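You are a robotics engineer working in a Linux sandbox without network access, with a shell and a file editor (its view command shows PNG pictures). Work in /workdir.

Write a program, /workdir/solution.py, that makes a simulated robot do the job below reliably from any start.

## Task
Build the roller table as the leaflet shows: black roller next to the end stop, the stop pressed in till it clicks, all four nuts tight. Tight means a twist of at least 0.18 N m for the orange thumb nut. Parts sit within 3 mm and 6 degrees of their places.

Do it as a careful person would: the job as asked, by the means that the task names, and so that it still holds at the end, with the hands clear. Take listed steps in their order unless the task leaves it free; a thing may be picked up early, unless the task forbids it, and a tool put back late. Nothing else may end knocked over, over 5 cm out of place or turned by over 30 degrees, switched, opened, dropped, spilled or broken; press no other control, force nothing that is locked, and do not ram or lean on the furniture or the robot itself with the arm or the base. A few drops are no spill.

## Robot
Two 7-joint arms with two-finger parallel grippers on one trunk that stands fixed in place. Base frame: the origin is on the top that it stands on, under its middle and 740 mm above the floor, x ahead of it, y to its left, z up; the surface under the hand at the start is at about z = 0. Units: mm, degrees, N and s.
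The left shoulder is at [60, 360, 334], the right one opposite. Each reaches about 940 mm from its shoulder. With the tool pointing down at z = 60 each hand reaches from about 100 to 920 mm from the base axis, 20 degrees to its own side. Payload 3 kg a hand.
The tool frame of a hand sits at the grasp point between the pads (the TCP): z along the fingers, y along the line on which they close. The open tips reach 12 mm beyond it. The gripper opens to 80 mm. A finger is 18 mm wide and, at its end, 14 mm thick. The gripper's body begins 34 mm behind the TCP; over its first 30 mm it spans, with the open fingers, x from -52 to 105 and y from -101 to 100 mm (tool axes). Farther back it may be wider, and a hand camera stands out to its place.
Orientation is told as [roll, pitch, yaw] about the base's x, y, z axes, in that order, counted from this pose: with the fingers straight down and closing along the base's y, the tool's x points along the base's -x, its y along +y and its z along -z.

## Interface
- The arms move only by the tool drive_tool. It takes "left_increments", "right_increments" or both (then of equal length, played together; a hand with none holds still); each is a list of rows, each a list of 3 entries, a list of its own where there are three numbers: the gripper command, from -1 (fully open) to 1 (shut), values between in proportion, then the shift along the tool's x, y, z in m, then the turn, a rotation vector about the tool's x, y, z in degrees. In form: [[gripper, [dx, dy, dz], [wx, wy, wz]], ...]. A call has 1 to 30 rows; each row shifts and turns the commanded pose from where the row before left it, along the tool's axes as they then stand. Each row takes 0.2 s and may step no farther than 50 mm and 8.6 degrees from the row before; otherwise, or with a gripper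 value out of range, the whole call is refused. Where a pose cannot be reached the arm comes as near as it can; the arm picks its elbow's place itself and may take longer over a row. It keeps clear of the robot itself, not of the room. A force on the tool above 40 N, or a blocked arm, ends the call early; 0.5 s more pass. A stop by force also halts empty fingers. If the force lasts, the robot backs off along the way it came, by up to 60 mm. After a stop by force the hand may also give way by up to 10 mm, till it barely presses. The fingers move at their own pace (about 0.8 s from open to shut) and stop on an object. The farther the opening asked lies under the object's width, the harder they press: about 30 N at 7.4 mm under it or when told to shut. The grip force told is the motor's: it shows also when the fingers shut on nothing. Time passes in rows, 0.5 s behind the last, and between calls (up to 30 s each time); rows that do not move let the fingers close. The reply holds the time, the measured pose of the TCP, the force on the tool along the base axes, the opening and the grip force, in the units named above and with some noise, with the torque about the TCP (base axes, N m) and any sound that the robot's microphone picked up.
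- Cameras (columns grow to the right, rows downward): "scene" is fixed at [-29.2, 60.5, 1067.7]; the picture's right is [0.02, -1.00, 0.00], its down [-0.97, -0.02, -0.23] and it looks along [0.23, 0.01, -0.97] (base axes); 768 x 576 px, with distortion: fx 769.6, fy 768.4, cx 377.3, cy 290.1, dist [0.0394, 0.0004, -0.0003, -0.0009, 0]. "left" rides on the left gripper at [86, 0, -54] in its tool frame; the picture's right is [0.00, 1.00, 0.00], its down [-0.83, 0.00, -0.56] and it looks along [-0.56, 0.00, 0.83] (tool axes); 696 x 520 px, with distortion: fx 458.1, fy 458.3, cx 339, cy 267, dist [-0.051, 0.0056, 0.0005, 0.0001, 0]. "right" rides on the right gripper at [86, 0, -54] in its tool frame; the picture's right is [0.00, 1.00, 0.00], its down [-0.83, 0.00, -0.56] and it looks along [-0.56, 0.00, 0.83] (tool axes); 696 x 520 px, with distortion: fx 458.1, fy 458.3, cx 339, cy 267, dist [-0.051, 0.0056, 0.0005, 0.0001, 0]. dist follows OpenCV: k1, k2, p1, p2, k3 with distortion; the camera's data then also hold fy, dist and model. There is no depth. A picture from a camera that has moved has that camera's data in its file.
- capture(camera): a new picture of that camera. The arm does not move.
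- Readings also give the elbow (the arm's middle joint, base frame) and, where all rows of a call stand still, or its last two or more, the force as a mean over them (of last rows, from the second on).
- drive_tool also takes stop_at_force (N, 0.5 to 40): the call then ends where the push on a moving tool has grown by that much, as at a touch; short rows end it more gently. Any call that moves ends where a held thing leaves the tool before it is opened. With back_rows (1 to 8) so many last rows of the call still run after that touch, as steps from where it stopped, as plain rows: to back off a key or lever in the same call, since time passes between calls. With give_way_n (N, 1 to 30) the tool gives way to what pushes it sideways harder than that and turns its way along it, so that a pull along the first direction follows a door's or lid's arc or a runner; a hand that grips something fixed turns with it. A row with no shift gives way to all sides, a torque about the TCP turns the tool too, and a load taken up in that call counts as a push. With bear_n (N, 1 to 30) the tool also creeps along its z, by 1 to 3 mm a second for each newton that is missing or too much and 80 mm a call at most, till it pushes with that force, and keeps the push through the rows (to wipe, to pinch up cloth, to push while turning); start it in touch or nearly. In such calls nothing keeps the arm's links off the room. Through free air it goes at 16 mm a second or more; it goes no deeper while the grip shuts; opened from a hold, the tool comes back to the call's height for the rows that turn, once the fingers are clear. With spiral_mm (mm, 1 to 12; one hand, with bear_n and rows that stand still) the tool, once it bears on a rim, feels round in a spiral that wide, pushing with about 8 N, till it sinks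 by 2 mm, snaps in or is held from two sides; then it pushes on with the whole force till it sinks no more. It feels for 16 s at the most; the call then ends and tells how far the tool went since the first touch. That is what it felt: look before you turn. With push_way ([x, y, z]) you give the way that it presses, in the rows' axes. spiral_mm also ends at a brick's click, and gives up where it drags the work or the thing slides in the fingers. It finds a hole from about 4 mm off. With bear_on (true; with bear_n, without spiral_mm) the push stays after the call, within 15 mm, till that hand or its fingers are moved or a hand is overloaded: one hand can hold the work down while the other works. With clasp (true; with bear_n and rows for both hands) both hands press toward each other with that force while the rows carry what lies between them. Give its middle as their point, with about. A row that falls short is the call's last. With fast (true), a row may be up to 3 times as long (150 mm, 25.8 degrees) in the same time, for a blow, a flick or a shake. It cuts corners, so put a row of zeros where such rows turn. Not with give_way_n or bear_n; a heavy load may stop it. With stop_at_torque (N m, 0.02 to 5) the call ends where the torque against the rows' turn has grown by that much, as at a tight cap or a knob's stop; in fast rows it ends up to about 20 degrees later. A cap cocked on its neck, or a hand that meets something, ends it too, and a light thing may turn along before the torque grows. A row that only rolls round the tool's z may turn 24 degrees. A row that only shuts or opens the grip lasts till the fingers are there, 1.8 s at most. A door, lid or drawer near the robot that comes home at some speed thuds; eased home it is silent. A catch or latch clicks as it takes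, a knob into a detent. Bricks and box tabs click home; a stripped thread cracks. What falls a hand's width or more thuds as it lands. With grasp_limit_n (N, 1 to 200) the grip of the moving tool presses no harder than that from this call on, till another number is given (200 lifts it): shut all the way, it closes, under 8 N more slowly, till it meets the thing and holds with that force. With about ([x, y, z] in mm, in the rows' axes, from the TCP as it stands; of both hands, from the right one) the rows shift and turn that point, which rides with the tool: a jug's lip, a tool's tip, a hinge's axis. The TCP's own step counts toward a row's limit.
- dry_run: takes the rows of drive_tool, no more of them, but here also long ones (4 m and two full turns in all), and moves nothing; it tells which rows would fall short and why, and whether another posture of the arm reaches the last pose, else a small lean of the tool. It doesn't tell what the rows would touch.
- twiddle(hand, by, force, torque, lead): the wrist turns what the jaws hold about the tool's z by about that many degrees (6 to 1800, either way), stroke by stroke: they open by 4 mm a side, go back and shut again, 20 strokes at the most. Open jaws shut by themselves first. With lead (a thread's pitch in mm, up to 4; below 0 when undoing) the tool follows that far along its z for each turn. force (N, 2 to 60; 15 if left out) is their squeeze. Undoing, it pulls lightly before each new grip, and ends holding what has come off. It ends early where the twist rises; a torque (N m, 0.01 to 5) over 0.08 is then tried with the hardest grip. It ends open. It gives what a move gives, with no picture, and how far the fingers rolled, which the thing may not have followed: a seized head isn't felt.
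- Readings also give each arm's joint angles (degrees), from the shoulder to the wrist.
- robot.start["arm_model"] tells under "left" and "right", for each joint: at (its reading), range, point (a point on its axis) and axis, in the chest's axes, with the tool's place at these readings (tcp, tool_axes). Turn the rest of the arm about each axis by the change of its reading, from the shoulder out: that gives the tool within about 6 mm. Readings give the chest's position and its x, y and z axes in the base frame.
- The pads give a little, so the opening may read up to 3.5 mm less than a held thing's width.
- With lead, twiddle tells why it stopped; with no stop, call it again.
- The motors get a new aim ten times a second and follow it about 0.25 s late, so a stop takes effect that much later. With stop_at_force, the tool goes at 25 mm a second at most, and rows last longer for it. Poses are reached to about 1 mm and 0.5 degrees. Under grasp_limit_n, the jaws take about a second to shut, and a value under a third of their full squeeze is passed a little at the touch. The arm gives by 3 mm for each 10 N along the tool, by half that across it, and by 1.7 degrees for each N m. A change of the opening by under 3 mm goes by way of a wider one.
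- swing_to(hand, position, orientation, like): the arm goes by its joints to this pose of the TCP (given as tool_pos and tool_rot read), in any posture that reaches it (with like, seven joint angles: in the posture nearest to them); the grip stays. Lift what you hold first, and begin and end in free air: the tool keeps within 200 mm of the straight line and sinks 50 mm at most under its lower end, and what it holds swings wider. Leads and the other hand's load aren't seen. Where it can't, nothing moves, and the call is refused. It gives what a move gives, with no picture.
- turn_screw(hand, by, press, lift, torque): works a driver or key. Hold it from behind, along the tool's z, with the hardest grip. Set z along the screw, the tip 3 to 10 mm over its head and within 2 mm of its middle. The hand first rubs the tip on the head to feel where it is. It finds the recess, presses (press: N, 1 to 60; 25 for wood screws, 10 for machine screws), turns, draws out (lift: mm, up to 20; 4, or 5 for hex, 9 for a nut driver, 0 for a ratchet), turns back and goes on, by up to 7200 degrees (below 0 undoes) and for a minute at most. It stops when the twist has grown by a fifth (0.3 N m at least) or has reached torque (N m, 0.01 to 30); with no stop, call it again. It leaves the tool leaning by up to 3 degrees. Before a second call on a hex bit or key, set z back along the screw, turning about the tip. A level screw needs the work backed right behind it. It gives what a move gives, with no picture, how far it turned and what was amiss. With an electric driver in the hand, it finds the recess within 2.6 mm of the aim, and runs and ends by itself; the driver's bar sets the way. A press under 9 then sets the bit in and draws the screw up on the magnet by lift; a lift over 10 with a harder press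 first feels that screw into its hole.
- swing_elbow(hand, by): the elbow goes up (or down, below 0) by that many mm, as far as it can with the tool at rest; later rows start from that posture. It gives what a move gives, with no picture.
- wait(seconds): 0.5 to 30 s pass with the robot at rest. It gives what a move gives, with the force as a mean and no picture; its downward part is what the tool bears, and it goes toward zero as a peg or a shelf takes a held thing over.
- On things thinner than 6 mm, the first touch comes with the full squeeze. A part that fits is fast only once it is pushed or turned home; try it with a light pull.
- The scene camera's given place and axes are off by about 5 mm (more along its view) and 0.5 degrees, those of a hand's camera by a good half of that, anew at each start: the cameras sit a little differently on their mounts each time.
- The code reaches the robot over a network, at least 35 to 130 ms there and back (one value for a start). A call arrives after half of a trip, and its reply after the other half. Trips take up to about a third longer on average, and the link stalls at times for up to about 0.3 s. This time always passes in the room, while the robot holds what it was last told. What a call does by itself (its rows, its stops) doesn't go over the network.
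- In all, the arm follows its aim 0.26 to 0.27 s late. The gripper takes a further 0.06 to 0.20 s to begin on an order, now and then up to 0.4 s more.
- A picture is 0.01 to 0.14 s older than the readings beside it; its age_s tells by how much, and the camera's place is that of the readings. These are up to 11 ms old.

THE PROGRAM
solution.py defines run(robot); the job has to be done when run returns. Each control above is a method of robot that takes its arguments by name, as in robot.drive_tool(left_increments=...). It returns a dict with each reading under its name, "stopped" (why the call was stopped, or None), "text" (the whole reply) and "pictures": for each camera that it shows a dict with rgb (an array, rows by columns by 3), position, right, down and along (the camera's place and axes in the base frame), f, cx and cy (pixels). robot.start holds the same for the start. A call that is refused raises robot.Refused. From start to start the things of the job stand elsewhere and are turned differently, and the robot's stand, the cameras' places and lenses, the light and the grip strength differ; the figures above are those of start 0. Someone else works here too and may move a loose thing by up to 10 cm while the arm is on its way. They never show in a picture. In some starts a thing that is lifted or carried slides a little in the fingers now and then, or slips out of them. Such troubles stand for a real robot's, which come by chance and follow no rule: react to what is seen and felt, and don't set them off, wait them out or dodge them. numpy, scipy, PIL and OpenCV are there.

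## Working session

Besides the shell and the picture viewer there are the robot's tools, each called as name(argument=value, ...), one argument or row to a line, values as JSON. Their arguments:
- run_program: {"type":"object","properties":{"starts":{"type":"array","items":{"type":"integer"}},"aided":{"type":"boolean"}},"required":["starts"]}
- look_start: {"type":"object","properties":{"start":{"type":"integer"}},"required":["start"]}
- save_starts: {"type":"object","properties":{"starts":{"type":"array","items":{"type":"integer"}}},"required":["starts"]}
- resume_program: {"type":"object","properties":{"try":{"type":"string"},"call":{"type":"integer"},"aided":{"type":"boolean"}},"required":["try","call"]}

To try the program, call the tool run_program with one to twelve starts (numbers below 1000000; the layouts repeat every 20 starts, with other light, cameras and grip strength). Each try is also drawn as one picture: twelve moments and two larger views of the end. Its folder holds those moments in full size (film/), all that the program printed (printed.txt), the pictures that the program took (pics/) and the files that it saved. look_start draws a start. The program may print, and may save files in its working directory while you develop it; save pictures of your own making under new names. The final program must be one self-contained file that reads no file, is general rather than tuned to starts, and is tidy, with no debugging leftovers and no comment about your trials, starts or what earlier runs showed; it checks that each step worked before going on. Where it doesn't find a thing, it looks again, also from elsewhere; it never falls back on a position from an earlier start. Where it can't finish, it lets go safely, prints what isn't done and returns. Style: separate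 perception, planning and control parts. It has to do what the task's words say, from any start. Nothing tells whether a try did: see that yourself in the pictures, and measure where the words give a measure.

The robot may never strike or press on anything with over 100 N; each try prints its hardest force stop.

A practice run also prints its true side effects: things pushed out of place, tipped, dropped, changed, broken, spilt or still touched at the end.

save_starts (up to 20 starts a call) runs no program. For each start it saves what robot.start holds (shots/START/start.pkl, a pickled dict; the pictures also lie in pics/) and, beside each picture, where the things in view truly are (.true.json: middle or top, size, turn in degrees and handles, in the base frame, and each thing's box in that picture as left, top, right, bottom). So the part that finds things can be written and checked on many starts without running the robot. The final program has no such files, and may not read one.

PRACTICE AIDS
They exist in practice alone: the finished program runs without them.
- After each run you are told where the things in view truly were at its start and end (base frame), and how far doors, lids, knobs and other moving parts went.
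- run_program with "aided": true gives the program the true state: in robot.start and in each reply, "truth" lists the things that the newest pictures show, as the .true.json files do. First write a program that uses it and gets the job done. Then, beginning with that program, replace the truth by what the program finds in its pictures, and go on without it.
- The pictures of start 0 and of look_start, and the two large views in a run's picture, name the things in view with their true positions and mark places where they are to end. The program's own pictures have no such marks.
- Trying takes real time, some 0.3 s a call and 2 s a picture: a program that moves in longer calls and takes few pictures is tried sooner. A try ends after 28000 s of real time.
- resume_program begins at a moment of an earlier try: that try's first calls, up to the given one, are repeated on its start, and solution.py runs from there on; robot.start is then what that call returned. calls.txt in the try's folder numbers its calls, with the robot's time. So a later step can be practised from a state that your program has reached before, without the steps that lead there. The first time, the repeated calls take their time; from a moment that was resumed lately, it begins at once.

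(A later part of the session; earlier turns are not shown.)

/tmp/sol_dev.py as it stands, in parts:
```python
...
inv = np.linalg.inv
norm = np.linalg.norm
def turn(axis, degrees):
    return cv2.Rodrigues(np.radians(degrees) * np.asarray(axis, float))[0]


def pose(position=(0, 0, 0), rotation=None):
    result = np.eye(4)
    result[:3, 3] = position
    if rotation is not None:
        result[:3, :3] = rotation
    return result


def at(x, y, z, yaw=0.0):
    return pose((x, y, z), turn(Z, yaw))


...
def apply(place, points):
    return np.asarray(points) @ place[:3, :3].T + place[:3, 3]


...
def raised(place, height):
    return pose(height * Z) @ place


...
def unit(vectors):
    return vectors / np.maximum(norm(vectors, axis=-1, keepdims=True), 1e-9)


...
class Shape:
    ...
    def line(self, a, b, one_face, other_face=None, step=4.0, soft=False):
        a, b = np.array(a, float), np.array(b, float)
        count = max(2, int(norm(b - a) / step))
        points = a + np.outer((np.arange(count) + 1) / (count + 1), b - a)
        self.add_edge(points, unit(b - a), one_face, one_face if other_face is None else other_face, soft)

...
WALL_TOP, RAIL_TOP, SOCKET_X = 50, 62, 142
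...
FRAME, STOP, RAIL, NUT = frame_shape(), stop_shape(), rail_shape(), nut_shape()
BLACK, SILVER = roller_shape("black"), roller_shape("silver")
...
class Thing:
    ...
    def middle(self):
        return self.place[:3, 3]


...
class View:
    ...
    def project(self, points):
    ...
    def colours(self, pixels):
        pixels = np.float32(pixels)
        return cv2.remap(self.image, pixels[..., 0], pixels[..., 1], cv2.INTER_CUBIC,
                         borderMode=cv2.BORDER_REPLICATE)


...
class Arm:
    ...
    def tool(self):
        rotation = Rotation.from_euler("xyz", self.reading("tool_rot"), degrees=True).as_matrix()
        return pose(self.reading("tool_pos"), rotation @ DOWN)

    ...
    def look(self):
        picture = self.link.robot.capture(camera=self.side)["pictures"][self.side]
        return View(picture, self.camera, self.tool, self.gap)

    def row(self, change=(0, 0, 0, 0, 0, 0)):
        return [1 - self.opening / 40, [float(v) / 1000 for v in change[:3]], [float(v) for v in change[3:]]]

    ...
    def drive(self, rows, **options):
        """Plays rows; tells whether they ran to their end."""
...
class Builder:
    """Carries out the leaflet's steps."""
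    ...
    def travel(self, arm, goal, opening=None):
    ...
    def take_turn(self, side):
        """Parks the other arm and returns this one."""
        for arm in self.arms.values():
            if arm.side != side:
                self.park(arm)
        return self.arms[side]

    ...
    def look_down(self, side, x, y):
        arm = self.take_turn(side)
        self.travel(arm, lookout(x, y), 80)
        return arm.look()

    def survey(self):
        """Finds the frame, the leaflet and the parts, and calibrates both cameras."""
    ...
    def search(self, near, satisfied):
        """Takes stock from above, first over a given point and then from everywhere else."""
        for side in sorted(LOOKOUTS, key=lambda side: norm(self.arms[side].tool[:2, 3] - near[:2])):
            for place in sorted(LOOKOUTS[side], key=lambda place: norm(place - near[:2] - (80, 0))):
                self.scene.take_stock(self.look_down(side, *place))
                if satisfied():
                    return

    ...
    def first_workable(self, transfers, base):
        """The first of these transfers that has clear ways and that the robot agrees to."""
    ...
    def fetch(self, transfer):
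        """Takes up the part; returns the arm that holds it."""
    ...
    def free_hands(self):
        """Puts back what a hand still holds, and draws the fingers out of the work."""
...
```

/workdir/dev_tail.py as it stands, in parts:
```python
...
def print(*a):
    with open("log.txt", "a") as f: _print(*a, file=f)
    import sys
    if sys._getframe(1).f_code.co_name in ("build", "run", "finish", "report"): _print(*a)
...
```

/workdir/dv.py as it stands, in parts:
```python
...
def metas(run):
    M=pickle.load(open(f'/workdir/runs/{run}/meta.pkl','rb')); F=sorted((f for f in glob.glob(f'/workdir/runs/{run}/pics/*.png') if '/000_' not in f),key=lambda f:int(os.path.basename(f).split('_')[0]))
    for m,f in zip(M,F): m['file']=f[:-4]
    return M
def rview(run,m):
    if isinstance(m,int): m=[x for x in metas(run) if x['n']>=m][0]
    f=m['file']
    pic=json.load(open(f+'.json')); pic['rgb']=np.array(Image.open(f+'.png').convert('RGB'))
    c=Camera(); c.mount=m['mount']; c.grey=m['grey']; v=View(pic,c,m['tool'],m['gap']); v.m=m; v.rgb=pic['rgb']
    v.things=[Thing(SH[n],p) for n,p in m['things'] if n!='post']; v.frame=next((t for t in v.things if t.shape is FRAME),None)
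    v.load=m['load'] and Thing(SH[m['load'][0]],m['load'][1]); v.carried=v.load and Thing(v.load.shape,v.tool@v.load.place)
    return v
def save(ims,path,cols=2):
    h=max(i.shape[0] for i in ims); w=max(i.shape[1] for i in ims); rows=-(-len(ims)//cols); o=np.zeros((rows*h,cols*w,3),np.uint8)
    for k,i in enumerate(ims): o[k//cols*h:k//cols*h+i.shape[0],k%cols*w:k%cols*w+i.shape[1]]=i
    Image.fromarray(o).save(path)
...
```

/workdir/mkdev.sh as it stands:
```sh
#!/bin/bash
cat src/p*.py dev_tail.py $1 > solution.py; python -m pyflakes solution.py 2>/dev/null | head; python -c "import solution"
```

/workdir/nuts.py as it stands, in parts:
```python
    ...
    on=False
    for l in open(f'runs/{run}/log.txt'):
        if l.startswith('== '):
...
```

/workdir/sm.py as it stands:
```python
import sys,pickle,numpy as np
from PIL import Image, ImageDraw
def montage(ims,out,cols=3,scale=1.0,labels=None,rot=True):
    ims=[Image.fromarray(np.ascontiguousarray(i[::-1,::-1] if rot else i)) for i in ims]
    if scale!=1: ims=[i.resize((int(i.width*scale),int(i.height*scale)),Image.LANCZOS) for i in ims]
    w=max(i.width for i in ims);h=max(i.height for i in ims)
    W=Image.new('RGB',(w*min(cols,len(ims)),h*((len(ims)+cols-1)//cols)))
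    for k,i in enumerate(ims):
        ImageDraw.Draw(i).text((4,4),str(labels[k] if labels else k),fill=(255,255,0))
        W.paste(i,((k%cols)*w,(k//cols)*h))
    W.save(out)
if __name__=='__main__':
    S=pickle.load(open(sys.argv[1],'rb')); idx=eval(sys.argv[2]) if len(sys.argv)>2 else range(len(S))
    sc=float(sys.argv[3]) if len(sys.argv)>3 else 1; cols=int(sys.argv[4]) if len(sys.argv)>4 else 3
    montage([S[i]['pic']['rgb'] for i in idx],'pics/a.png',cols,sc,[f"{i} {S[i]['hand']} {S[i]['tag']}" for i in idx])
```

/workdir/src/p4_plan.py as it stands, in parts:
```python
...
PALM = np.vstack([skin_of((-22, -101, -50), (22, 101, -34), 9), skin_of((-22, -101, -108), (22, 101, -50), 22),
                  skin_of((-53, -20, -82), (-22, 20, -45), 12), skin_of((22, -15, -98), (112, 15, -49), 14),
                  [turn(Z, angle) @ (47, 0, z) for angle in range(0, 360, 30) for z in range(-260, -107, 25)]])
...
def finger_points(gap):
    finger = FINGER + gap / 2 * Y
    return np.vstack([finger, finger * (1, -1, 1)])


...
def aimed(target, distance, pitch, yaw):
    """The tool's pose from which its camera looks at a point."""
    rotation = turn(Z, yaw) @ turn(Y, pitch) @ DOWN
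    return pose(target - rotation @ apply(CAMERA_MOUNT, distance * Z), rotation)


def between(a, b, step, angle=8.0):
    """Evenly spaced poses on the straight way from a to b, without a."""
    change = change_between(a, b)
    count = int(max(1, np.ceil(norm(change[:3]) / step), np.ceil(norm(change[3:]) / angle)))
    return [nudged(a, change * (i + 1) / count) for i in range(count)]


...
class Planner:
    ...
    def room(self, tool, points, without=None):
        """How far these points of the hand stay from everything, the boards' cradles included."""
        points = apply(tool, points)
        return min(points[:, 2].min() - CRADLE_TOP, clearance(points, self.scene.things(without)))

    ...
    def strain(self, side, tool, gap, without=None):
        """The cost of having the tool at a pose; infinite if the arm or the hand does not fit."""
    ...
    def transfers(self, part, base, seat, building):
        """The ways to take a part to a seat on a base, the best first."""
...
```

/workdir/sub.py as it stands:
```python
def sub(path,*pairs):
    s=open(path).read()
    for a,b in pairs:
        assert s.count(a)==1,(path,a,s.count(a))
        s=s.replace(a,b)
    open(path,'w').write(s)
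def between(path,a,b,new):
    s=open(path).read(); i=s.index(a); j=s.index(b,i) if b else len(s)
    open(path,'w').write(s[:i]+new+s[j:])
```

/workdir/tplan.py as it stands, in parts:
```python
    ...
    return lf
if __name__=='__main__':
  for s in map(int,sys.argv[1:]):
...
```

View /tmp/a.png

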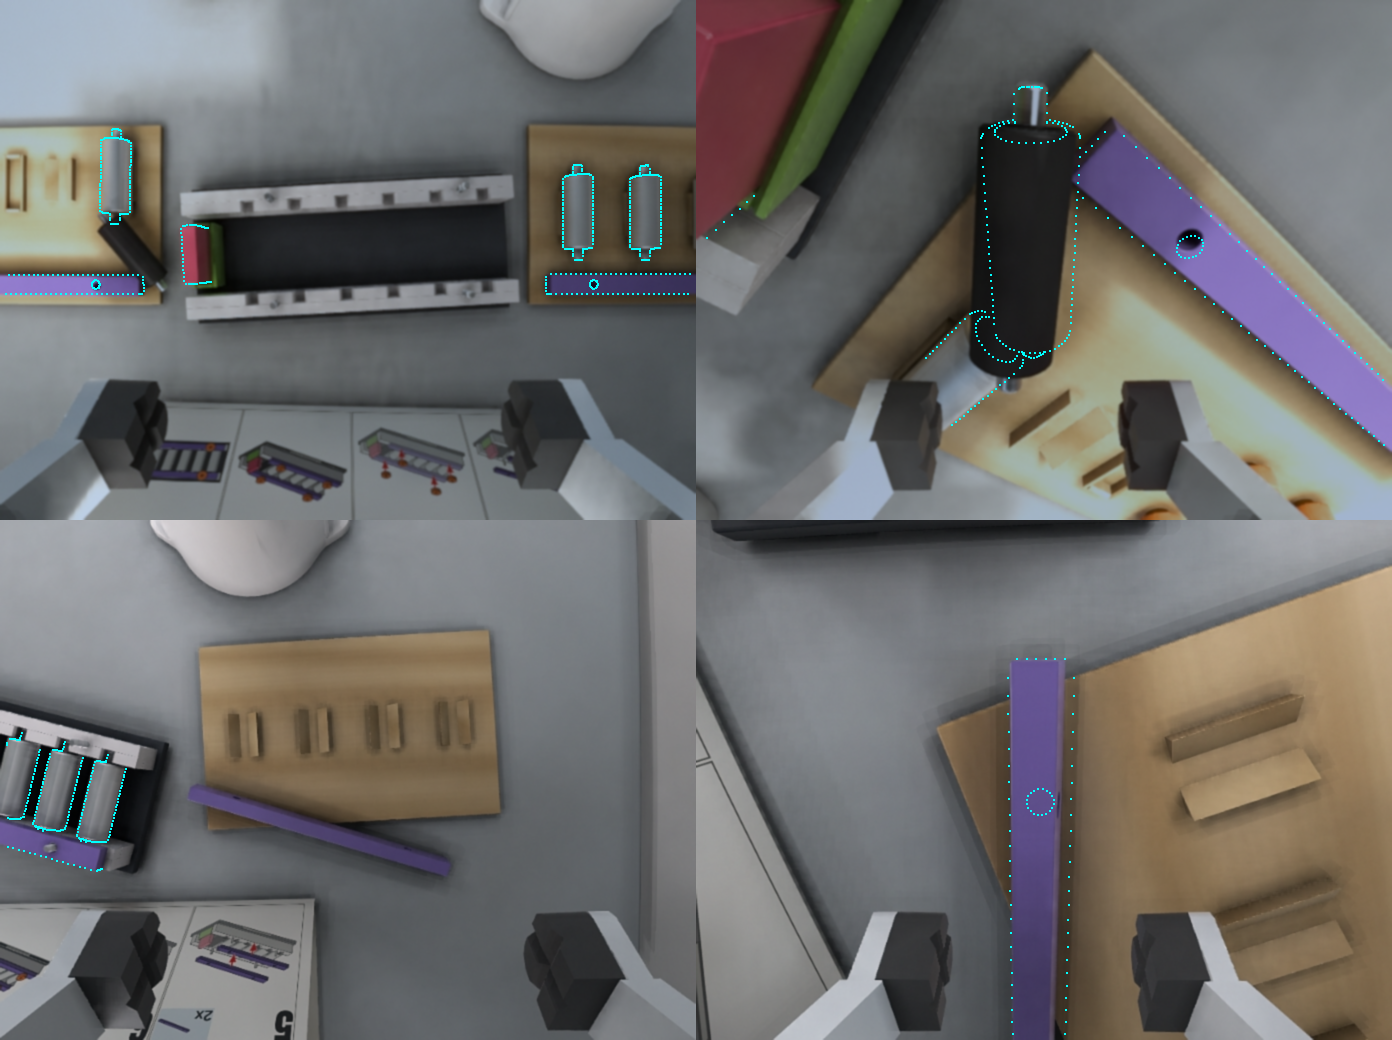

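```bash
cd /workdir && python - <<'E'
from dv import *
def rect(v,place,z,hx,hy,s=2.5):
    xs=np.arange(-hx,hx,1/s); ys=np.arange(-hy,hy,1/s)
    G=apply(raised(place,z),np.stack(np.meshgrid(xs,ys,[0]),-1)[:,:,0])
    im=np.clip(v.colours(v.project(G.reshape(-1,3)).reshape(*G.shape[:2],2)),0,255).astype(np.uint8).copy()
    for x in range(-hx+10,hx,10): cv2.line(im,(int((x+hx)*s),0),(int((x+hx)*s),12 if x%50 else 30),(255,0,0))
    for y in range(-hy+10,hy,10): cv2.line(im,(0,int((y+hy)*s)),(12 if y%50 else 30,int((y+hy)*s)),(255,0,0))
    return im
v=rview('020_start8',192); a=rect(v,at(257,454,0,-87),8,150,100)
v2=rview('020_start13',71); 
M=metas('020_start10'); m=[m for m in M if m['n']>275][0]; v3=rview('020_start10',m); print(v3.tool[:3,3])
b=rect(v3,at(263,-176,0,-90),8,150,100)
v4=rview('020_start8',196); c=rect(v4,at(257,454,0,-87)@pose((96,0,0)),16,40,40,6)
v5=rview('020_start13',75); d=rect(v5,at(263,-174,0,-90)@pose((0,-30,0)),16,60,40,6)
save([a,b,c,d],'/tmp/a.png')
E
```

```text
[ 350.7 -171.5  340.5]
```

View /tmp/a.png

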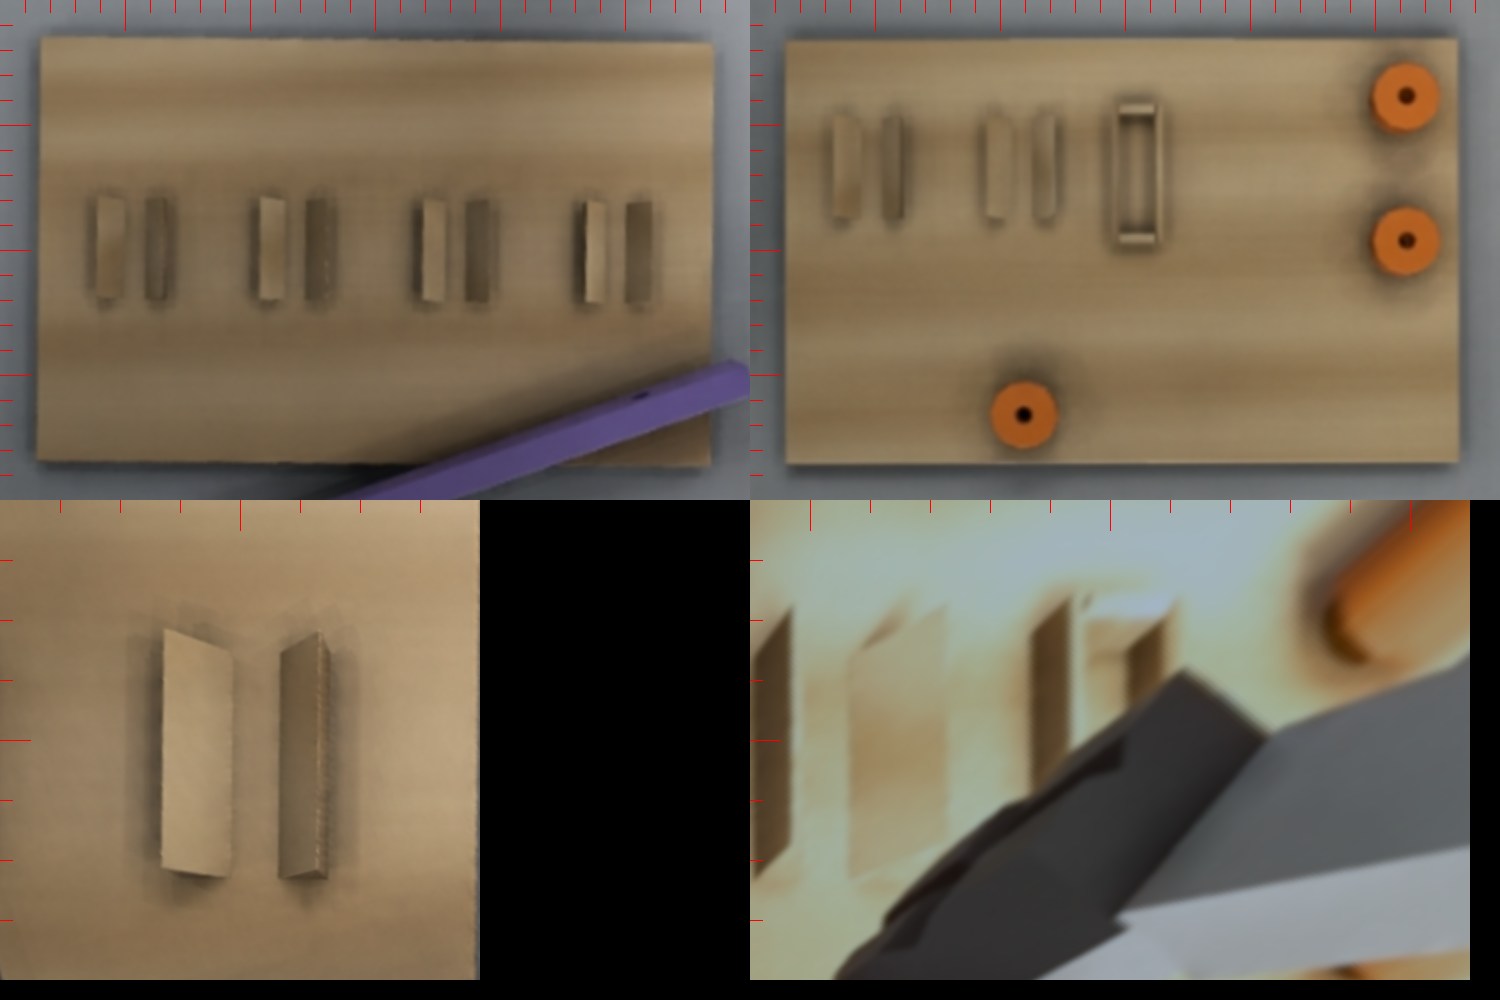

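```bash
cd /workdir && cp -r src src_020 && python - <<'E'
from sub import *
between('src/p4_plan.py','    def frame_views(self',None,'''    def viewpoints(self, side, sights):
        """The tool's poses for sights (target, distance, pitch, yaw), drawn back where the hand needs room."""
        poses = []
        for target, distance, pitch, yaw in sights:
            options = (aimed(target, distance + more, pitch + steeper, yaw)
                       for more, steeper in itertools.product((0, 40, 80), (0, 10, 20)))
            poses += itertools.islice((tool for tool in options if self.strain(side, tool, 80) < 1
                                       and self.room(tool, np.vstack([PALM, finger_points(80)])) > 25), 1)
        return poses

    def frame_views(self, side):
        """Poses that show the frame from different sides, to calibrate a camera by."""
        return self.viewpoints(side, [(apply(self.scene.frame.place, (along, 0, WALL_TOP)), *rest) for along, *rest in
                                      ((-90, 200, 34, 0), (-30, 180, 15, -45), (40, 180, 15, 45), (110, 200, 34, 0))])

    def part_views(self, side, point):
        """Poses that show a point from straight above and from three sides."""
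        return self.viewpoints(side, [(point, 220, pitch, yaw) for pitch, yaw in ((34, 0), (5, -70), (5, 0), (5, 70))])
''')
E
cat > x5.py <<'E'

def run(robot):
    b = Builder(robot); b.survey(); sc = b.scene; pl = b.planner
    rng = np.random.default_rng(int(abs(sc.frame.middle[0] * 100)))
    report = lambda *a: _print(*a)
    NAME = {STOP: 'pink end stop', BLACK: 'black brake roller', SILVER: 'silver roller', RAIL: 'purple guide rail', NUT: 'orange thumb nut'}
    def truth(shape):
        t = b.link.robot.truth; t = t['things'] if isinstance(t, dict) else t
        c = [x for x in t if x['name'] == NAME[shape] and all(norm(np.array(x['centre'])[:2] - p.middle[:2]) > 15 for p in sc.parts(shape))]
        return c[0] if c else None
    order = [STOP, BLACK, SILVER, SILVER, SILVER, RAIL, RAIL, NUT, NUT, NUT]; done = []
    for shape in order:
        try:
            parts = [p for p in sc.parts(shape) if p not in done]
            part = parts[rng.integers(len(parts))]
            tr = b.first_workable(pl.transfers(part, np.eye(4), part.place, False), np.eye(4))
            if tr is None: report('no grip', shape.name); continue
            arm = b.fetch(tr); start = arm.tool.copy()
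            target = apply(sc.frame.place, (rng.uniform(-100, 100), rng.uniform(-30, 30), 0))
            share = rng.uniform(0.15, 1.0)
            xy = start[:2, 3] + share * (target[:2] - start[:2, 3]) + (rng.uniform(10, 50) * (1 - share), 0)
            goal = pose((*xy, start[2, 3] + 75), turn(Z, rng.uniform(-35, 35)) @ start[:3, :3] @ turn(X, rng.uniform(-20, 20)) @ turn(Y, rng.uniform(-10, 10) * (3 if shape is NUT else 1)))
            b.travel(arm, goal)
            way = inv(arm.tool)[:3, :3] @ unit(target - start[:3, 3]) * 12; way = arm.tool[2, :3] * 0 + way
            arm.opening = shape.width + 14; arm.load = None
            arm.drive([arm.row((*(arm.tool[:3, :3].T @ (unit((target - start[:3, 3]) * (1, 1, 0)) * 12)), 0, 0, 0))] * 3)
            side = arm.side; t = None
            for s, x, y in ((side, 350, np.clip(xy[1], -170, 450)), ('left', 350, 450), ('right', 350, -170), ('right', 350, 130)):
                b.look_down(s, x, y); t = truth(shape)
                if t: break
            if not t: report('lost', shape.name); continue
            _META[-1]['tag'] = ('over', shape.name, t['centre'], t['yaw']); c = np.array(t['centre'], float)
            new = Thing(shape, at(*c, t['yaw'] + (0 if shape in (RAIL, NUT) else 90))); report(shape.name, t['centre'], t['yaw'], t.get('size'))
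            arm = b.take_turn('left' if c[1] > 130 else 'right'); sc.loose.append(new); done.append(new)
            for tool in pl.part_views(arm.side, np.r_[c[:2] + rng.normal(0, 4, 2), 25]):
                b.travel(arm, tool); arm.look(); _META[-1]['tag'] = ('near', shape.name, t['centre'], t['yaw'])
            _pk.dump(_META, open('meta.pkl', 'wb'))
        except Mishap as m:
            report('mishap', m)
            try: b.free_hands()
            except Mishap: pass
E
./mkdev.sh x5.py
```

```text
(no output)
```

run_program(
  starts=[14,15,16,17,18],
  aided=true,
)

```text
start 14: the program ran to its end; ended at 387 s after 204 calls; force stops 0; side effects: none; picture: runs/021_start14/film.png
truly, at the start (base frame, mm): roller table frame middle [278.0, 133.0, 36.0], turned -86.0 degrees; silver roller middle [259.0, 546.0, 21.0], turned -91.0 degrees; silver roller middle [258.0, 482.0, 21.0], turned -91.0 degrees; silver roller middle [257.0, 418.0, 21.0], turned -91.0 degrees; silver roller middle [257.0, 354.0, 21.0], turned -91.0 degrees; silver roller middle [230.0, -76.0, 21.0], turned -90.0 degrees; black brake roller middle [230.0, -136.0, 21.0], turned -90.0 degrees; purple guide rail middle [324.0, 449.0, 14.0], turned -91.0 degrees; purple guide rail middle [329.0, -176.0, 14.0], turned -90.0 degrees; orange thumb nut middle [205.0, -231.0, 16.0], turned -90.0 degrees; orange thumb nut middle [205.0, -286.0, 16.0], turned -90.0 degrees; orange thumb nut middle [261.0, -231.0, 16.0], turned -90.0 degrees; orange thumb nut middle [261.0, -286.0, 16.0], turned -90.0 degrees; pink end stop middle [233.0, -182.0, 33.0], turned -90.0 degrees; leaflet middle [513.0, 247.0, 133.0], turned -98.0 degrees; second window handle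 middle [779.0, -393.0, 607.0], turned to 0.0 degrees (shut 0.0, open 90.0)
truly, at the end (base frame, mm): roller table frame middle [278.0, 133.0, 36.0], turned -86.0 degrees; silver roller middle [259.0, 542.0, 21.0], turned -91.0 degrees; silver roller middle [299.0, 294.0, 13.0], turned 91.0 degrees; silver roller middle [257.0, 414.0, 21.0], turned -91.0 degrees; silver roller middle [257.0, 350.0, 21.0], turned -91.0 degrees; silver roller middle [230.0, -75.0, 21.0], turned -90.0 degrees; black brake roller middle [267.0, 185.0, 45.0], turned -93.0 degrees; purple guide rail middle [304.0, 117.0, 47.0], turned -86.0 degrees; purple guide rail middle [324.0, 86.0, 61.0], turned -135.0 degrees; orange thumb nut middle [239.0, -164.0, 18.0], turned -158.0 degrees; orange thumb nut middle [205.0, -286.0, 16.0], turned -90.0 degrees; orange thumb nut middle [286.0, 155.0, 22.0], turned -64.0 degrees; orange thumb nut middle [256.0, 141.0, 26.0], turned 154.0 degrees; pink end stop middle [285.0, 55.0, 20.0], turned -126.0 degrees; leaflet middle [515.0, 270.0, 133.0], turned -99.0 degrees; left parts board of the roller table middle [258.0, 446.0, 8.0], turned -91.0 degrees
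truly, parts that move: second window handle turns from 0 (shut) to 90 (open) degrees: 0 at the start, 0 to 0 on the way, 0 at the end
end stop [286.0, 56.0, 20.0] -102.0 [12.0, 46.0, 50.0]
black roller [267.0, 185.0, 45.0] -93.0 [25.0, 87.0, 25.0]
silver roller [299.0, 294.0, 13.0] 91.0 [25.0, 87.0, 25.0]
mishap the left hand has no clear way
mishap the left hand has no clear way
rail [304.0, 117.0, 47.0] -86.0 [240.0, 18.0, 12.0]
rail [324.0, 85.0, 61.0] -135.0 [240.0, 18.0, 12.0]
nut [282.0, 137.0, 22.0] -59.0 [26.0, 26.0, 15.0]
nut [239.0, -164.0, 18.0] -158.0 [26.0, 26.0, 15.0]
nut [286.0, 155.0, 22.0] -64.0 [26.0, 26.0, 15.0]

start 15: the program ran to its end; ended at 388 s after 202 calls; force stops 0; side effects: none; picture: runs/021_start15/film.png
truly, at the start (base frame, mm): roller table frame middle [256.0, 130.0, 36.0], turned -88.0 degrees; silver roller middle [290.0, 552.0, 21.0], turned -96.0 degrees; silver roller middle [283.0, 488.0, 21.0], turned -96.0 degrees; silver roller middle [276.0, 425.0, 21.0], turned -96.0 degrees; silver roller middle [269.0, 361.0, 21.0], turned -96.0 degrees; silver roller middle [230.0, -76.0, 21.0], turned -90.0 degrees; black brake roller middle [230.0, -136.0, 21.0], turned -90.0 degrees; purple guide rail middle [345.0, 449.0, 14.0], turned -96.0 degrees; purple guide rail middle [329.0, -176.0, 14.0], turned -90.0 degrees; orange thumb nut middle [205.0, -231.0, 16.0], turned -90.0 degrees; orange thumb nut middle [261.0, -231.0, 16.0], turned -90.0 degrees; orange thumb nut middle [261.0, -286.0, 16.0], turned -90.0 degrees; pink end stop middle [233.0, -182.0, 33.0], turned -90.0 degrees; leaflet middle [551.0, 137.0, 133.0], turned -101.0 degrees; left parts board of the roller table middle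 [280.0, 456.0, 8.0], turned -96.0 degrees
truly, at the end (base frame, mm): roller table frame middle [256.0, 131.0, 36.0], turned -88.0 degrees; silver roller middle [266.0, 240.0, 27.0], turned 18.0 degrees; silver roller middle [284.0, 487.0, 21.0], turned -96.0 degrees; silver roller middle [216.0, 290.0, 13.0], turned -89.0 degrees; silver roller middle [269.0, 360.0, 21.0], turned -96.0 degrees; silver roller middle [260.0, 61.0, 27.0], turned -136.0 degrees; black brake roller middle [248.0, -23.0, 27.0], turned -87.0 degrees; purple guide rail middle [367.0, 384.0, 13.0], turned -78.0 degrees; purple guide rail middle [263.0, 103.0, 38.0], turned -83.0 degrees; orange thumb nut middle [249.0, 4.0, 49.0], turned -118.0 degrees; orange thumb nut middle [133.0, -151.0, 8.0], turned -133.0 degrees; orange thumb nut middle [282.0, 62.0, 58.0], turned -107.0 degrees; pink end stop middle [241.0, -40.0, 14.0], turned -90.0 degrees; right parts board of the roller table middle [263.0, -177.0, 8.0], turned -90.0 degrees; leaflet middle [551.0, 137.0, 133.0], turned -101.0 degrees; left parts board of the roller table middle [280.0, 455.0, 8.0], turned -96.0 degrees
end stop [240.0, -32.0, 25.0] -89.0 [12.0, 46.0, 50.0]
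black roller [247.0, -24.0, 26.0] -90.0 [25.0, 87.0, 25.0]
silver roller [216.0, 311.0, 13.0] 91.0 [25.0, 87.0, 25.0]
silver roller [265.0, 238.0, 27.0] 19.0 [25.0, 87.0, 25.0]
silver roller [216.0, 290.0, 13.0] -89.0 [25.0, 87.0, 25.0]
rail [262.0, 103.0, 38.0] -83.0 [240.0, 18.0, 12.0]
rail [367.0, 384.0, 13.0] -78.0 [240.0, 18.0, 12.0]
nut [281.0, 62.0, 58.0] -106.0 [26.0, 26.0, 15.0]
nut [133.0, -151.0, 8.0] -133.0 [26.0, 26.0, 15.0]
nut [249.0, 4.0, 49.0] -118.0 [26.0, 26.0, 15.0]

start 16: the program ran to its end; ended at 459 s after 257 calls; force stops 0; side effects: none; picture: runs/021_start16/film.png
truly, at the start (base frame, mm): roller table frame middle [297.0, 127.0, 36.0], turned -97.0 degrees; silver roller middle [249.0, 546.0, 21.0], turned -87.0 degrees; silver roller middle [252.0, 482.0, 21.0], turned -87.0 degrees; silver roller middle [255.0, 418.0, 21.0], turned -87.0 degrees; silver roller middle [259.0, 354.0, 21.0], turned -87.0 degrees; silver roller middle [230.0, -76.0, 21.0], turned -90.0 degrees; black brake roller middle [230.0, -136.0, 21.0], turned -90.0 degrees; purple guide rail middle [320.0, 453.0, 14.0], turned -87.0 degrees; purple guide rail middle [329.0, -176.0, 14.0], turned -90.0 degrees; orange thumb nut middle [205.0, -231.0, 16.0], turned -90.0 degrees; orange thumb nut middle [205.0, -286.0, 16.0], turned -90.0 degrees; orange thumb nut middle [261.0, -231.0, 16.0], turned -90.0 degrees; orange thumb nut middle [261.0, -286.0, 16.0], turned -90.0 degrees; pink end stop middle [233.0, -182.0, 33.0], turned -90.0 degrees; leaflet middle [546.0, 113.0, 133.0], turned -96.0 degrees; right parts board of the roller table middle [263.0, -176.0, 8.0], turned -90.0 degrees
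truly, at the end (base frame, mm): roller table frame middle [297.0, 127.0, 36.0], turned -97.0 degrees; silver roller middle [366.0, 321.0, 17.0], turned -96.0 degrees; silver roller middle [252.0, 482.0, 21.0], turned -87.0 degrees; silver roller middle [255.0, 418.0, 21.0], turned -87.0 degrees; silver roller middle [304.0, 166.0, 27.0], turned 138.0 degrees; silver roller middle [295.0, 49.0, 27.0], turned 141.0 degrees; black brake roller middle [282.0, -30.0, 14.0], turned -114.0 degrees; purple guide rail middle [319.0, 459.0, 14.0], turned -87.0 degrees; purple guide rail middle [342.0, -119.0, 17.0], turned -115.0 degrees; orange thumb nut middle [260.0, -52.0, 18.0], turned -85.0 degrees; orange thumb nut middle [205.0, -288.0, 16.0], turned -90.0 degrees; orange thumb nut middle [287.0, 210.0, 22.0], turned -134.0 degrees; orange thumb nut middle [317.0, 142.0, 28.0], turned 117.0 degrees; pink end stop middle [299.0, 108.0, 20.0], turned 140.0 degrees; leaflet middle [546.0, 113.0, 133.0], turned -96.0 degrees; right parts board of the roller table middle [263.0, -178.0, 8.0], turned -90.0 degrees
end stop [300.0, 107.0, 20.0] -100.0 [12.0, 46.0, 50.0]
black roller [282.0, -31.0, 15.0] -112.0 [25.0, 87.0, 25.0]
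silver roller [305.0, 164.0, 27.0] 140.0 [25.0, 87.0, 25.0]
silver roller [366.0, 321.0, 17.0] -96.0 [25.0, 87.0, 25.0]
silver roller [295.0, 49.0, 27.0] 141.0 [25.0, 87.0, 25.0]
rail [342.0, -119.0, 17.0] -115.0 [240.0, 18.0, 12.0]
mishap the left hand has no clear way
nut [260.0, -52.0, 18.0] -85.0 [26.0, 26.0, 15.0]
nut [287.0, 210.0, 22.0] -134.0 [26.0, 26.0, 15.0]
nut [317.0, 142.0, 28.0] 117.0 [26.0, 26.0, 15.0]

start 17: the program ran to its end; ended at 384 s after 221 calls; force stops 0; side effects: outfeed roller4 on the floor; picture: runs/021_start17/film.png
truly, at the start (base frame, mm): roller table frame middle [273.0, 133.0, 36.0], turned -99.0 degrees; silver roller middle [276.0, 544.0, 21.0], turned -91.0 degrees; silver roller middle [275.0, 480.0, 21.0], turned -91.0 degrees; silver roller middle [274.0, 417.0, 21.0], turned -91.0 degrees; silver roller middle [273.0, 353.0, 21.0], turned -91.0 degrees; silver roller middle [230.0, -76.0, 21.0], turned -90.0 degrees; black brake roller middle [230.0, -136.0, 21.0], turned -90.0 degrees; purple guide rail middle [341.0, 448.0, 14.0], turned -91.0 degrees; purple guide rail middle [329.0, -176.0, 14.0], turned -90.0 degrees; orange thumb nut middle [205.0, -231.0, 16.0], turned -90.0 degrees; orange thumb nut middle [205.0, -286.0, 16.0], turned -90.0 degrees; orange thumb nut middle [261.0, -231.0, 16.0], turned -90.0 degrees; pink end stop middle [233.0, -182.0, 33.0], turned -90.0 degrees; leaflet middle [552.0, 133.0, 133.0], turned -98.0 degrees; right parts board of the roller table middle [263.0, -176.0, 8.0], turned -90.0 degrees; left parts board of the roller table middle [275.0, 449.0, 8.0], turned -91.0 degrees
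truly, at the end (base frame, mm): roller table frame middle [273.0, 133.0, 36.0], turned -99.0 degrees; silver roller middle [276.0, 543.0, 21.0], turned -91.0 degrees; silver roller middle [275.0, 479.0, 21.0], turned -91.0 degrees; silver roller middle [306.0, 290.0, 13.0], turned -101.0 degrees; silver roller middle [278.0, 168.0, 51.0], turned -96.0 degrees; black brake roller middle [295.0, 190.0, 27.0], turned 153.0 degrees; purple guide rail middle [341.0, 447.0, 14.0], turned -91.0 degrees; purple guide rail middle [366.0, -54.0, 6.0], turned -89.0 degrees; orange thumb nut middle [274.0, 26.0, 24.0], turned -37.0 degrees; orange thumb nut middle [205.0, -286.0, 16.0], turned -90.0 degrees; orange thumb nut middle [246.0, 46.0, 22.0], turned 0.0 degrees; orange thumb nut middle [322.0, -219.0, 16.0], turned -89.0 degrees; pink end stop middle [270.0, 83.0, 20.0], turned -13.0 degrees; right parts board of the roller table middle [263.0, -176.0, 8.0], turned -90.0 degrees; leaflet middle [552.0, 133.0, 133.0], turned -98.0 degrees; left parts board of the roller table middle [275.0, 447.0, 8.0], turned -91.0 degrees
end stop [270.0, 83.0, 20.0] -19.0 [12.0, 46.0, 50.0]
black roller [295.0, 190.0, 27.0] 153.0 [25.0, 87.0, 25.0]
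silver roller [306.0, 290.0, 13.0] -101.0 [25.0, 87.0, 25.0]
silver roller [278.0, 168.0, 51.0] -96.0 [25.0, 87.0, 25.0]
silver roller [-946.0, -196.0, -727.0] 46.0 [25.0, 87.0, 25.0]
rail [366.0, -54.0, 6.0] -89.0 [240.0, 18.0, 12.0]
mishap the left hand has no clear way
nut [274.0, 26.0, 24.0] -37.0 [26.0, 26.0, 15.0]
mishap the nut is no longer where it was
nut [246.0, 46.0, 22.0] 0.0 [26.0, 26.0, 15.0]

start 18: the program ran to its end; ended at 513 s after 256 calls; force stops 0; side effects: none; picture: runs/021_start18/film.png
truly, at the start (base frame, mm): roller table frame middle [275.0, 141.0, 36.0], turned -91.0 degrees; silver roller middle [272.0, 556.0, 21.0], turned -87.0 degrees; silver roller middle [276.0, 492.0, 21.0], turned -87.0 degrees; silver roller middle [280.0, 428.0, 21.0], turned -87.0 degrees; silver roller middle [284.0, 364.0, 21.0], turned -87.0 degrees; silver roller middle [237.0, -76.0, 21.0], turned -91.0 degrees; black brake roller middle [236.0, -136.0, 21.0], turned -91.0 degrees; purple guide rail middle [344.0, 464.0, 14.0], turned -87.0 degrees; purple guide rail middle [334.0, -177.0, 14.0], turned -91.0 degrees; orange thumb nut middle [210.0, -230.0, 16.0], turned -91.0 degrees; orange thumb nut middle [209.0, -285.0, 16.0], turned -91.0 degrees; orange thumb nut middle [266.0, -231.0, 16.0], turned -91.0 degrees; orange thumb nut middle [265.0, -286.0, 16.0], turned -91.0 degrees; pink end stop middle [238.0, -182.0, 33.0], turned -91.0 degrees; leaflet middle [551.0, 85.0, 133.0], turned -103.0 degrees; right parts board of the roller table middle [268.0, -176.0, 8.0], turned -91.0 degrees
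truly, at the end (base frame, mm): roller table frame middle [275.0, 141.0, 36.0], turned -91.0 degrees; silver roller middle [278.0, 128.0, 27.0], turned 39.0 degrees; silver roller middle [276.0, 492.0, 21.0], turned -87.0 degrees; silver roller middle [279.0, 428.0, 21.0], turned -87.0 degrees; silver roller middle [265.0, 294.0, 25.0], turned 116.0 degrees; silver roller middle [237.0, -76.0, 21.0], turned -91.0 degrees; black brake roller middle [285.0, 45.0, 49.0], turned 116.0 degrees; purple guide rail middle [392.0, 375.0, 6.0], turned -90.0 degrees; purple guide rail middle [348.0, -71.0, 14.0], turned -131.0 degrees; orange thumb nut middle [298.0, 243.0, 24.0], turned -70.0 degrees; orange thumb nut middle [209.0, -286.0, 16.0], turned -91.0 degrees; orange thumb nut middle [192.0, -157.0, 16.0], turned -78.0 degrees; orange thumb nut middle [296.0, 142.0, 26.0], turned -59.0 degrees; pink end stop middle [281.0, 66.0, 20.0], turned 162.0 degrees; right parts board of the roller table middle [268.0, -176.0, 8.0], turned -91.0 degrees; left parts board of the roller table middle [277.0, 460.0, 8.0], turned -87.0 degrees
end stop [281.0, 66.0, 20.0] 91.0 [12.0, 46.0, 50.0]
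black roller [284.0, 44.0, 49.0] 133.0 [25.0, 87.0, 25.0]
silver roller [278.0, 128.0, 27.0] 39.0 [25.0, 87.0, 25.0]
mishap the left hand has no clear way
silver roller [265.0, 294.0, 25.0] 116.0 [25.0, 87.0, 25.0]
rail [348.0, -71.0, 14.0] -131.0 [240.0, 18.0, 12.0]
rail [392.0, 375.0, 6.0] -90.0 [240.0, 18.0, 12.0]
nut [296.0, 142.0, 26.0] -59.0 [26.0, 26.0, 15.0]
nut [298.0, 243.0, 24.0] -70.0 [26.0, 26.0, 15.0]
nut [192.0, -157.0, 16.0] -78.0 [26.0, 26.0, 15.0]
```

```bash
cd /workdir; cat > strays.py <<'E'
from dv import *
def cases(runs):
    out=[]
    for run in runs:
        for m in metas(run):
            t=m.get('tag')
            if not t: continue
            if t[0]=='over': out.append(dict(run=run,name=t[1],centre=np.array(t[2],float),yaw=t[3],over=m,near=[]))
            else: out[-1]['near'].append(m)
    return [c for c in out if c['near']]
RUNS=[f'021_start{s}' for s in (14,15,16,17,18)]
if __name__=='__main__':
    C=cases(RUNS); ims=[]
    for i,c in enumerate(C):
        v=rview(c['run'],c['near'][min(1,len(c['near'])-1)]); p=v.project(c['centre'][None])[0].astype(int); r=150 if c['name']=='rail' else 110 if 'roller' in c['name'] else 70
        im=cv2.copyMakeBorder(np.clip(v.image,0,255).astype(np.uint8),200,200,200,200,cv2.BORDER_CONSTANT)[p[1]+200-r:p[1]+200+r,p[0]+200-r:p[0]+200+r]
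        im=cv2.resize(im,(190,190),interpolation=cv2.INTER_AREA); cv2.putText(im,f'{i} {len(c["near"])}',(2,14),0,.5,(255,255,0)); ims.append(im)
    save(ims,'/tmp/a.png',8)
E
python strays.py
```

```text
(no output)
```

View /tmp/a.png

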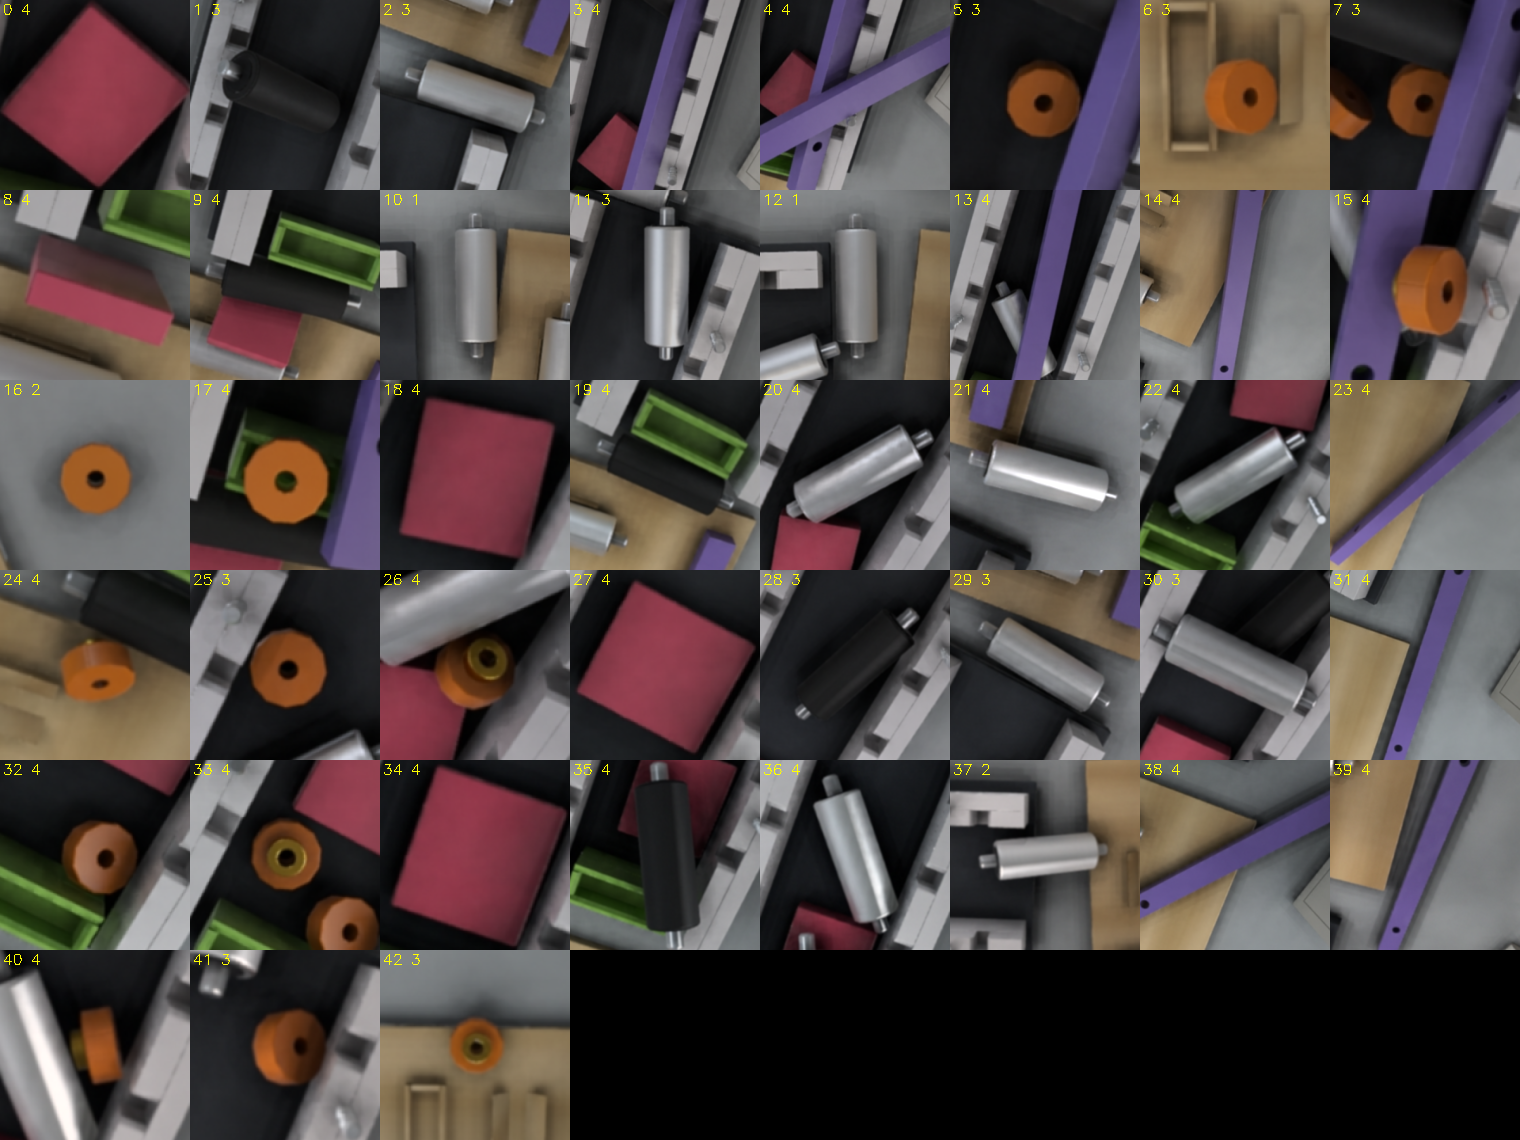

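```bash
cd /workdir && for r in runs/01[2-5]* runs/020*; do grep -B3 -H "slipped out" $r/log.txt 2>/dev/null | grep "#" | grep -v Giving | sed -e 's/runs\///; s/\/log.txt//; s/ F \[.*gap/ gap/; s/ q \[[^]]*\]//; s/, /,/g' | cut -c1-150; done; python - <<'E'
import re,glob
for f in sorted(glob.glob('/workdir/runs/01[45]*/log.txt')+glob.glob('/workdir/runs/020*/log.txt')):
    L=open(f).read().split('\n')
    for i,l in enumerate(L):
        if 'slipped out' in l and 'Giving' not in l:
            prev=[x for x in L[:i] if x.startswith('   plan (')][-1]; nxt=[x for x in L[i:] if x.startswith('   plan (')][:1]
            g=lambda x:re.search(r'\[.*?\]',x).group(0)
            print(f.split('/')[3],l[:12],g(prev),'->',nxt and g(nxt[0]))
E
```

```text
014_start1-#118 215.4 drive l11 {'stop_at_force': 6} [288.6,537.6,30.8] [-0.2,14.9,1.4] gap 41.9 
014_start1-#119 216.6 drive l1  [288.6,537.5,30.7] [-0.2,14.9,1.4] gap 24.0 
014_start1-#120 217.8 drive l3  [289.4,537.3,42.6] [-0.2,14.9,1.4] gap 18.4 
014_start2-#108 192.2 drive l4  [260.4,484.4,44.6] [0.0,19.9,-0.4] gap 24.1  
014_start2-#109 194.6 drive l18  [317.2,408.0,120.4] [0.6,18.4,1.8] gap 0.0 row 9 (left): the held thing left the tool; the commanded pose is now the 
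014_start2-#258 476.4 drive r4  [328.7,-137.1,34.6] [0.0,0.0,89.1] gap 17.2  
014_start2-#259 479.5 drive r15  [268.8,103.0,112.4] [0.1,0.5,93.9] gap 0.1 row 12 (right): the held thing left the tool; the commanded pose is now th
014_start5-#113 184.7 drive r13 {'stop_at_force': 6} [240.0,-135.9,30.2] [-0.2,-9.9,-177.6] gap 42.1  
014_start5-#114 185.8 drive r1  [240.0,-136.1,30.2] [-0.2,-9.9,-177.6] gap 23.7  
014_start5-#115 187.2 drive r4  [240.6,-137.1,41.8] [-0.2,-9.9,-177.6] gap 19.6  
015_start1-#279 523.3 drive r4  [329.4,-179.9,37.6] [0.1,10.2,90.0] gap 17.2  
015_start1-#280 525.8 drive r15  [344.2,-53.1,120.0] [-0.6,10.3,89.0] gap 0.0 row 9 (right): the held thing left the tool 
015_start2-#108 234.0 drive l13 {'stop_at_force': 6} [274.2,418.8,30.6] [0.0,25.1,-0.4] gap 42.2  
015_start2-#109 235.3 drive l1  [274.2,418.8,30.6] [0.0,25.1,-0.4] gap 24.2  
015_start2-#110 236.5 drive l3  [275.2,419.4,43.0] [0.0,25.1,-0.4] gap 19.2  
015_start2-#202 411.3 drive r4  [330.2,-179.0,37.8] [-0.3,9.9,90.2] gap 17.6  
015_start2-#203 413.6 drive r15  [337.3,-82.2,117.6] [-0.7,10.4,91.7] gap 0.0 row 8 (right): the held thing left the tool 
015_start5-#371 650.0 drive l14 {'stop_at_force': 6} [306.9,534.3,31.6] [0.3,29.7,-2.6] gap 42.3  
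015_start5-#372 651.2 drive l1  [307.0,534.2,31.6] [0.3,29.8,-2.6] gap 23.7  
015_start5-#373 652.5 drive l4  [307.3,533.5,44.1] [0.2,29.7,-2.6] gap 20.0  
020_start10-#274 588.5 drive r3  [329.1,-135.5,34.6] [0.1,0.2,180.0] gap 23.0  
020_start10-#275 589.6 drive r15  [329.5,-134.3,56.8] [0.1,0.2,180.0] gap 0.1 row 3 (right): the held thing left the tool 
020_start12-#123 259.2 drive l3  [253.1,480.5,43.0] [0.0,20.3,13.8] gap 23.8  
020_start12-#124 261.4 drive l16  [295.1,424.0,117.7] [-3.4,18.8,10.1] gap 0.0 row 8 (left): the held thing left the tool 
020_start13-#65 139.2 drive r4  [230.9,-133.8,41.8] [-0.1,-10.2,180.0] gap 23.6  
020_start13-#66 142.3 drive r13  [300.2,55.5,103.4] [12.5,-10.0,-179.2] gap 0.1 row 13 (right): the held thing left the tool 
020_start8-#40 85.7 drive r4  [233.6,-182.5,64.3] [-0.1,30.2,-0.1] gap 11.4  
020_start8-#41 87.8 drive r11  [258.3,-99.5,118.1] [-0.5,29.5,-6.7] gap 0.0 row 8 (right): the held thing left the tool 
020_start8-#189 371.2 drive l4  [323.3,451.0,38.2] [-0.1,25.1,93.5] gap 17.0  
020_start8-#190 374.1 drive l30  [334.5,388.5,111.0] [-1.6,20.9,53.6] gap 0.2 row 11 (left): the held thing left the tool 
014_start1 silver rolle [289.0, 537.0, 21.0] -> [288.0, 537.0, 21.0]
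014_start2 silver rolle [257.0, 483.0, 21.0] -> [270.0, 484.0, 21.0]
014_start2 rail: the ra [328.0, -177.0, 14.0] -> [373.0, -49.0, 6.0]
014_start5 black roller [242.0, -135.0, 21.0] -> [243.0, -137.0, 21.0]
015_start1 rail: the ra [330.0, -176.0, 14.0] -> [329.0, -177.0, 14.0]
015_start2 silver rolle [256.0, 420.0, 21.0] -> [258.0, 419.0, 21.0]
015_start2 rail: the ra [330.0, -176.0, 14.0] -> [319.0, -178.0, 14.0]
015_start5 silver rolle [288.0, 537.0, 21.0] -> [290.0, 534.0, 21.0]
020_start10 nut: the nut [329.0, -136.0, 18.0] -> [328.0, -137.0, 18.0]
020_start12 silver rolle [251.0, 480.0, 21.0] -> [264.0, 485.0, 21.0]
020_start13 black roller [230.0, -136.0, 21.0] -> [300.0, -59.0, 21.0]
020_start8 end stop: th [233.0, -183.0, 33.0] -> [232.0, -184.0, 33.0]
020_start8 rail: the ra [324.0, 455.0, 14.0] -> [348.0, 429.0, 14.0]
```

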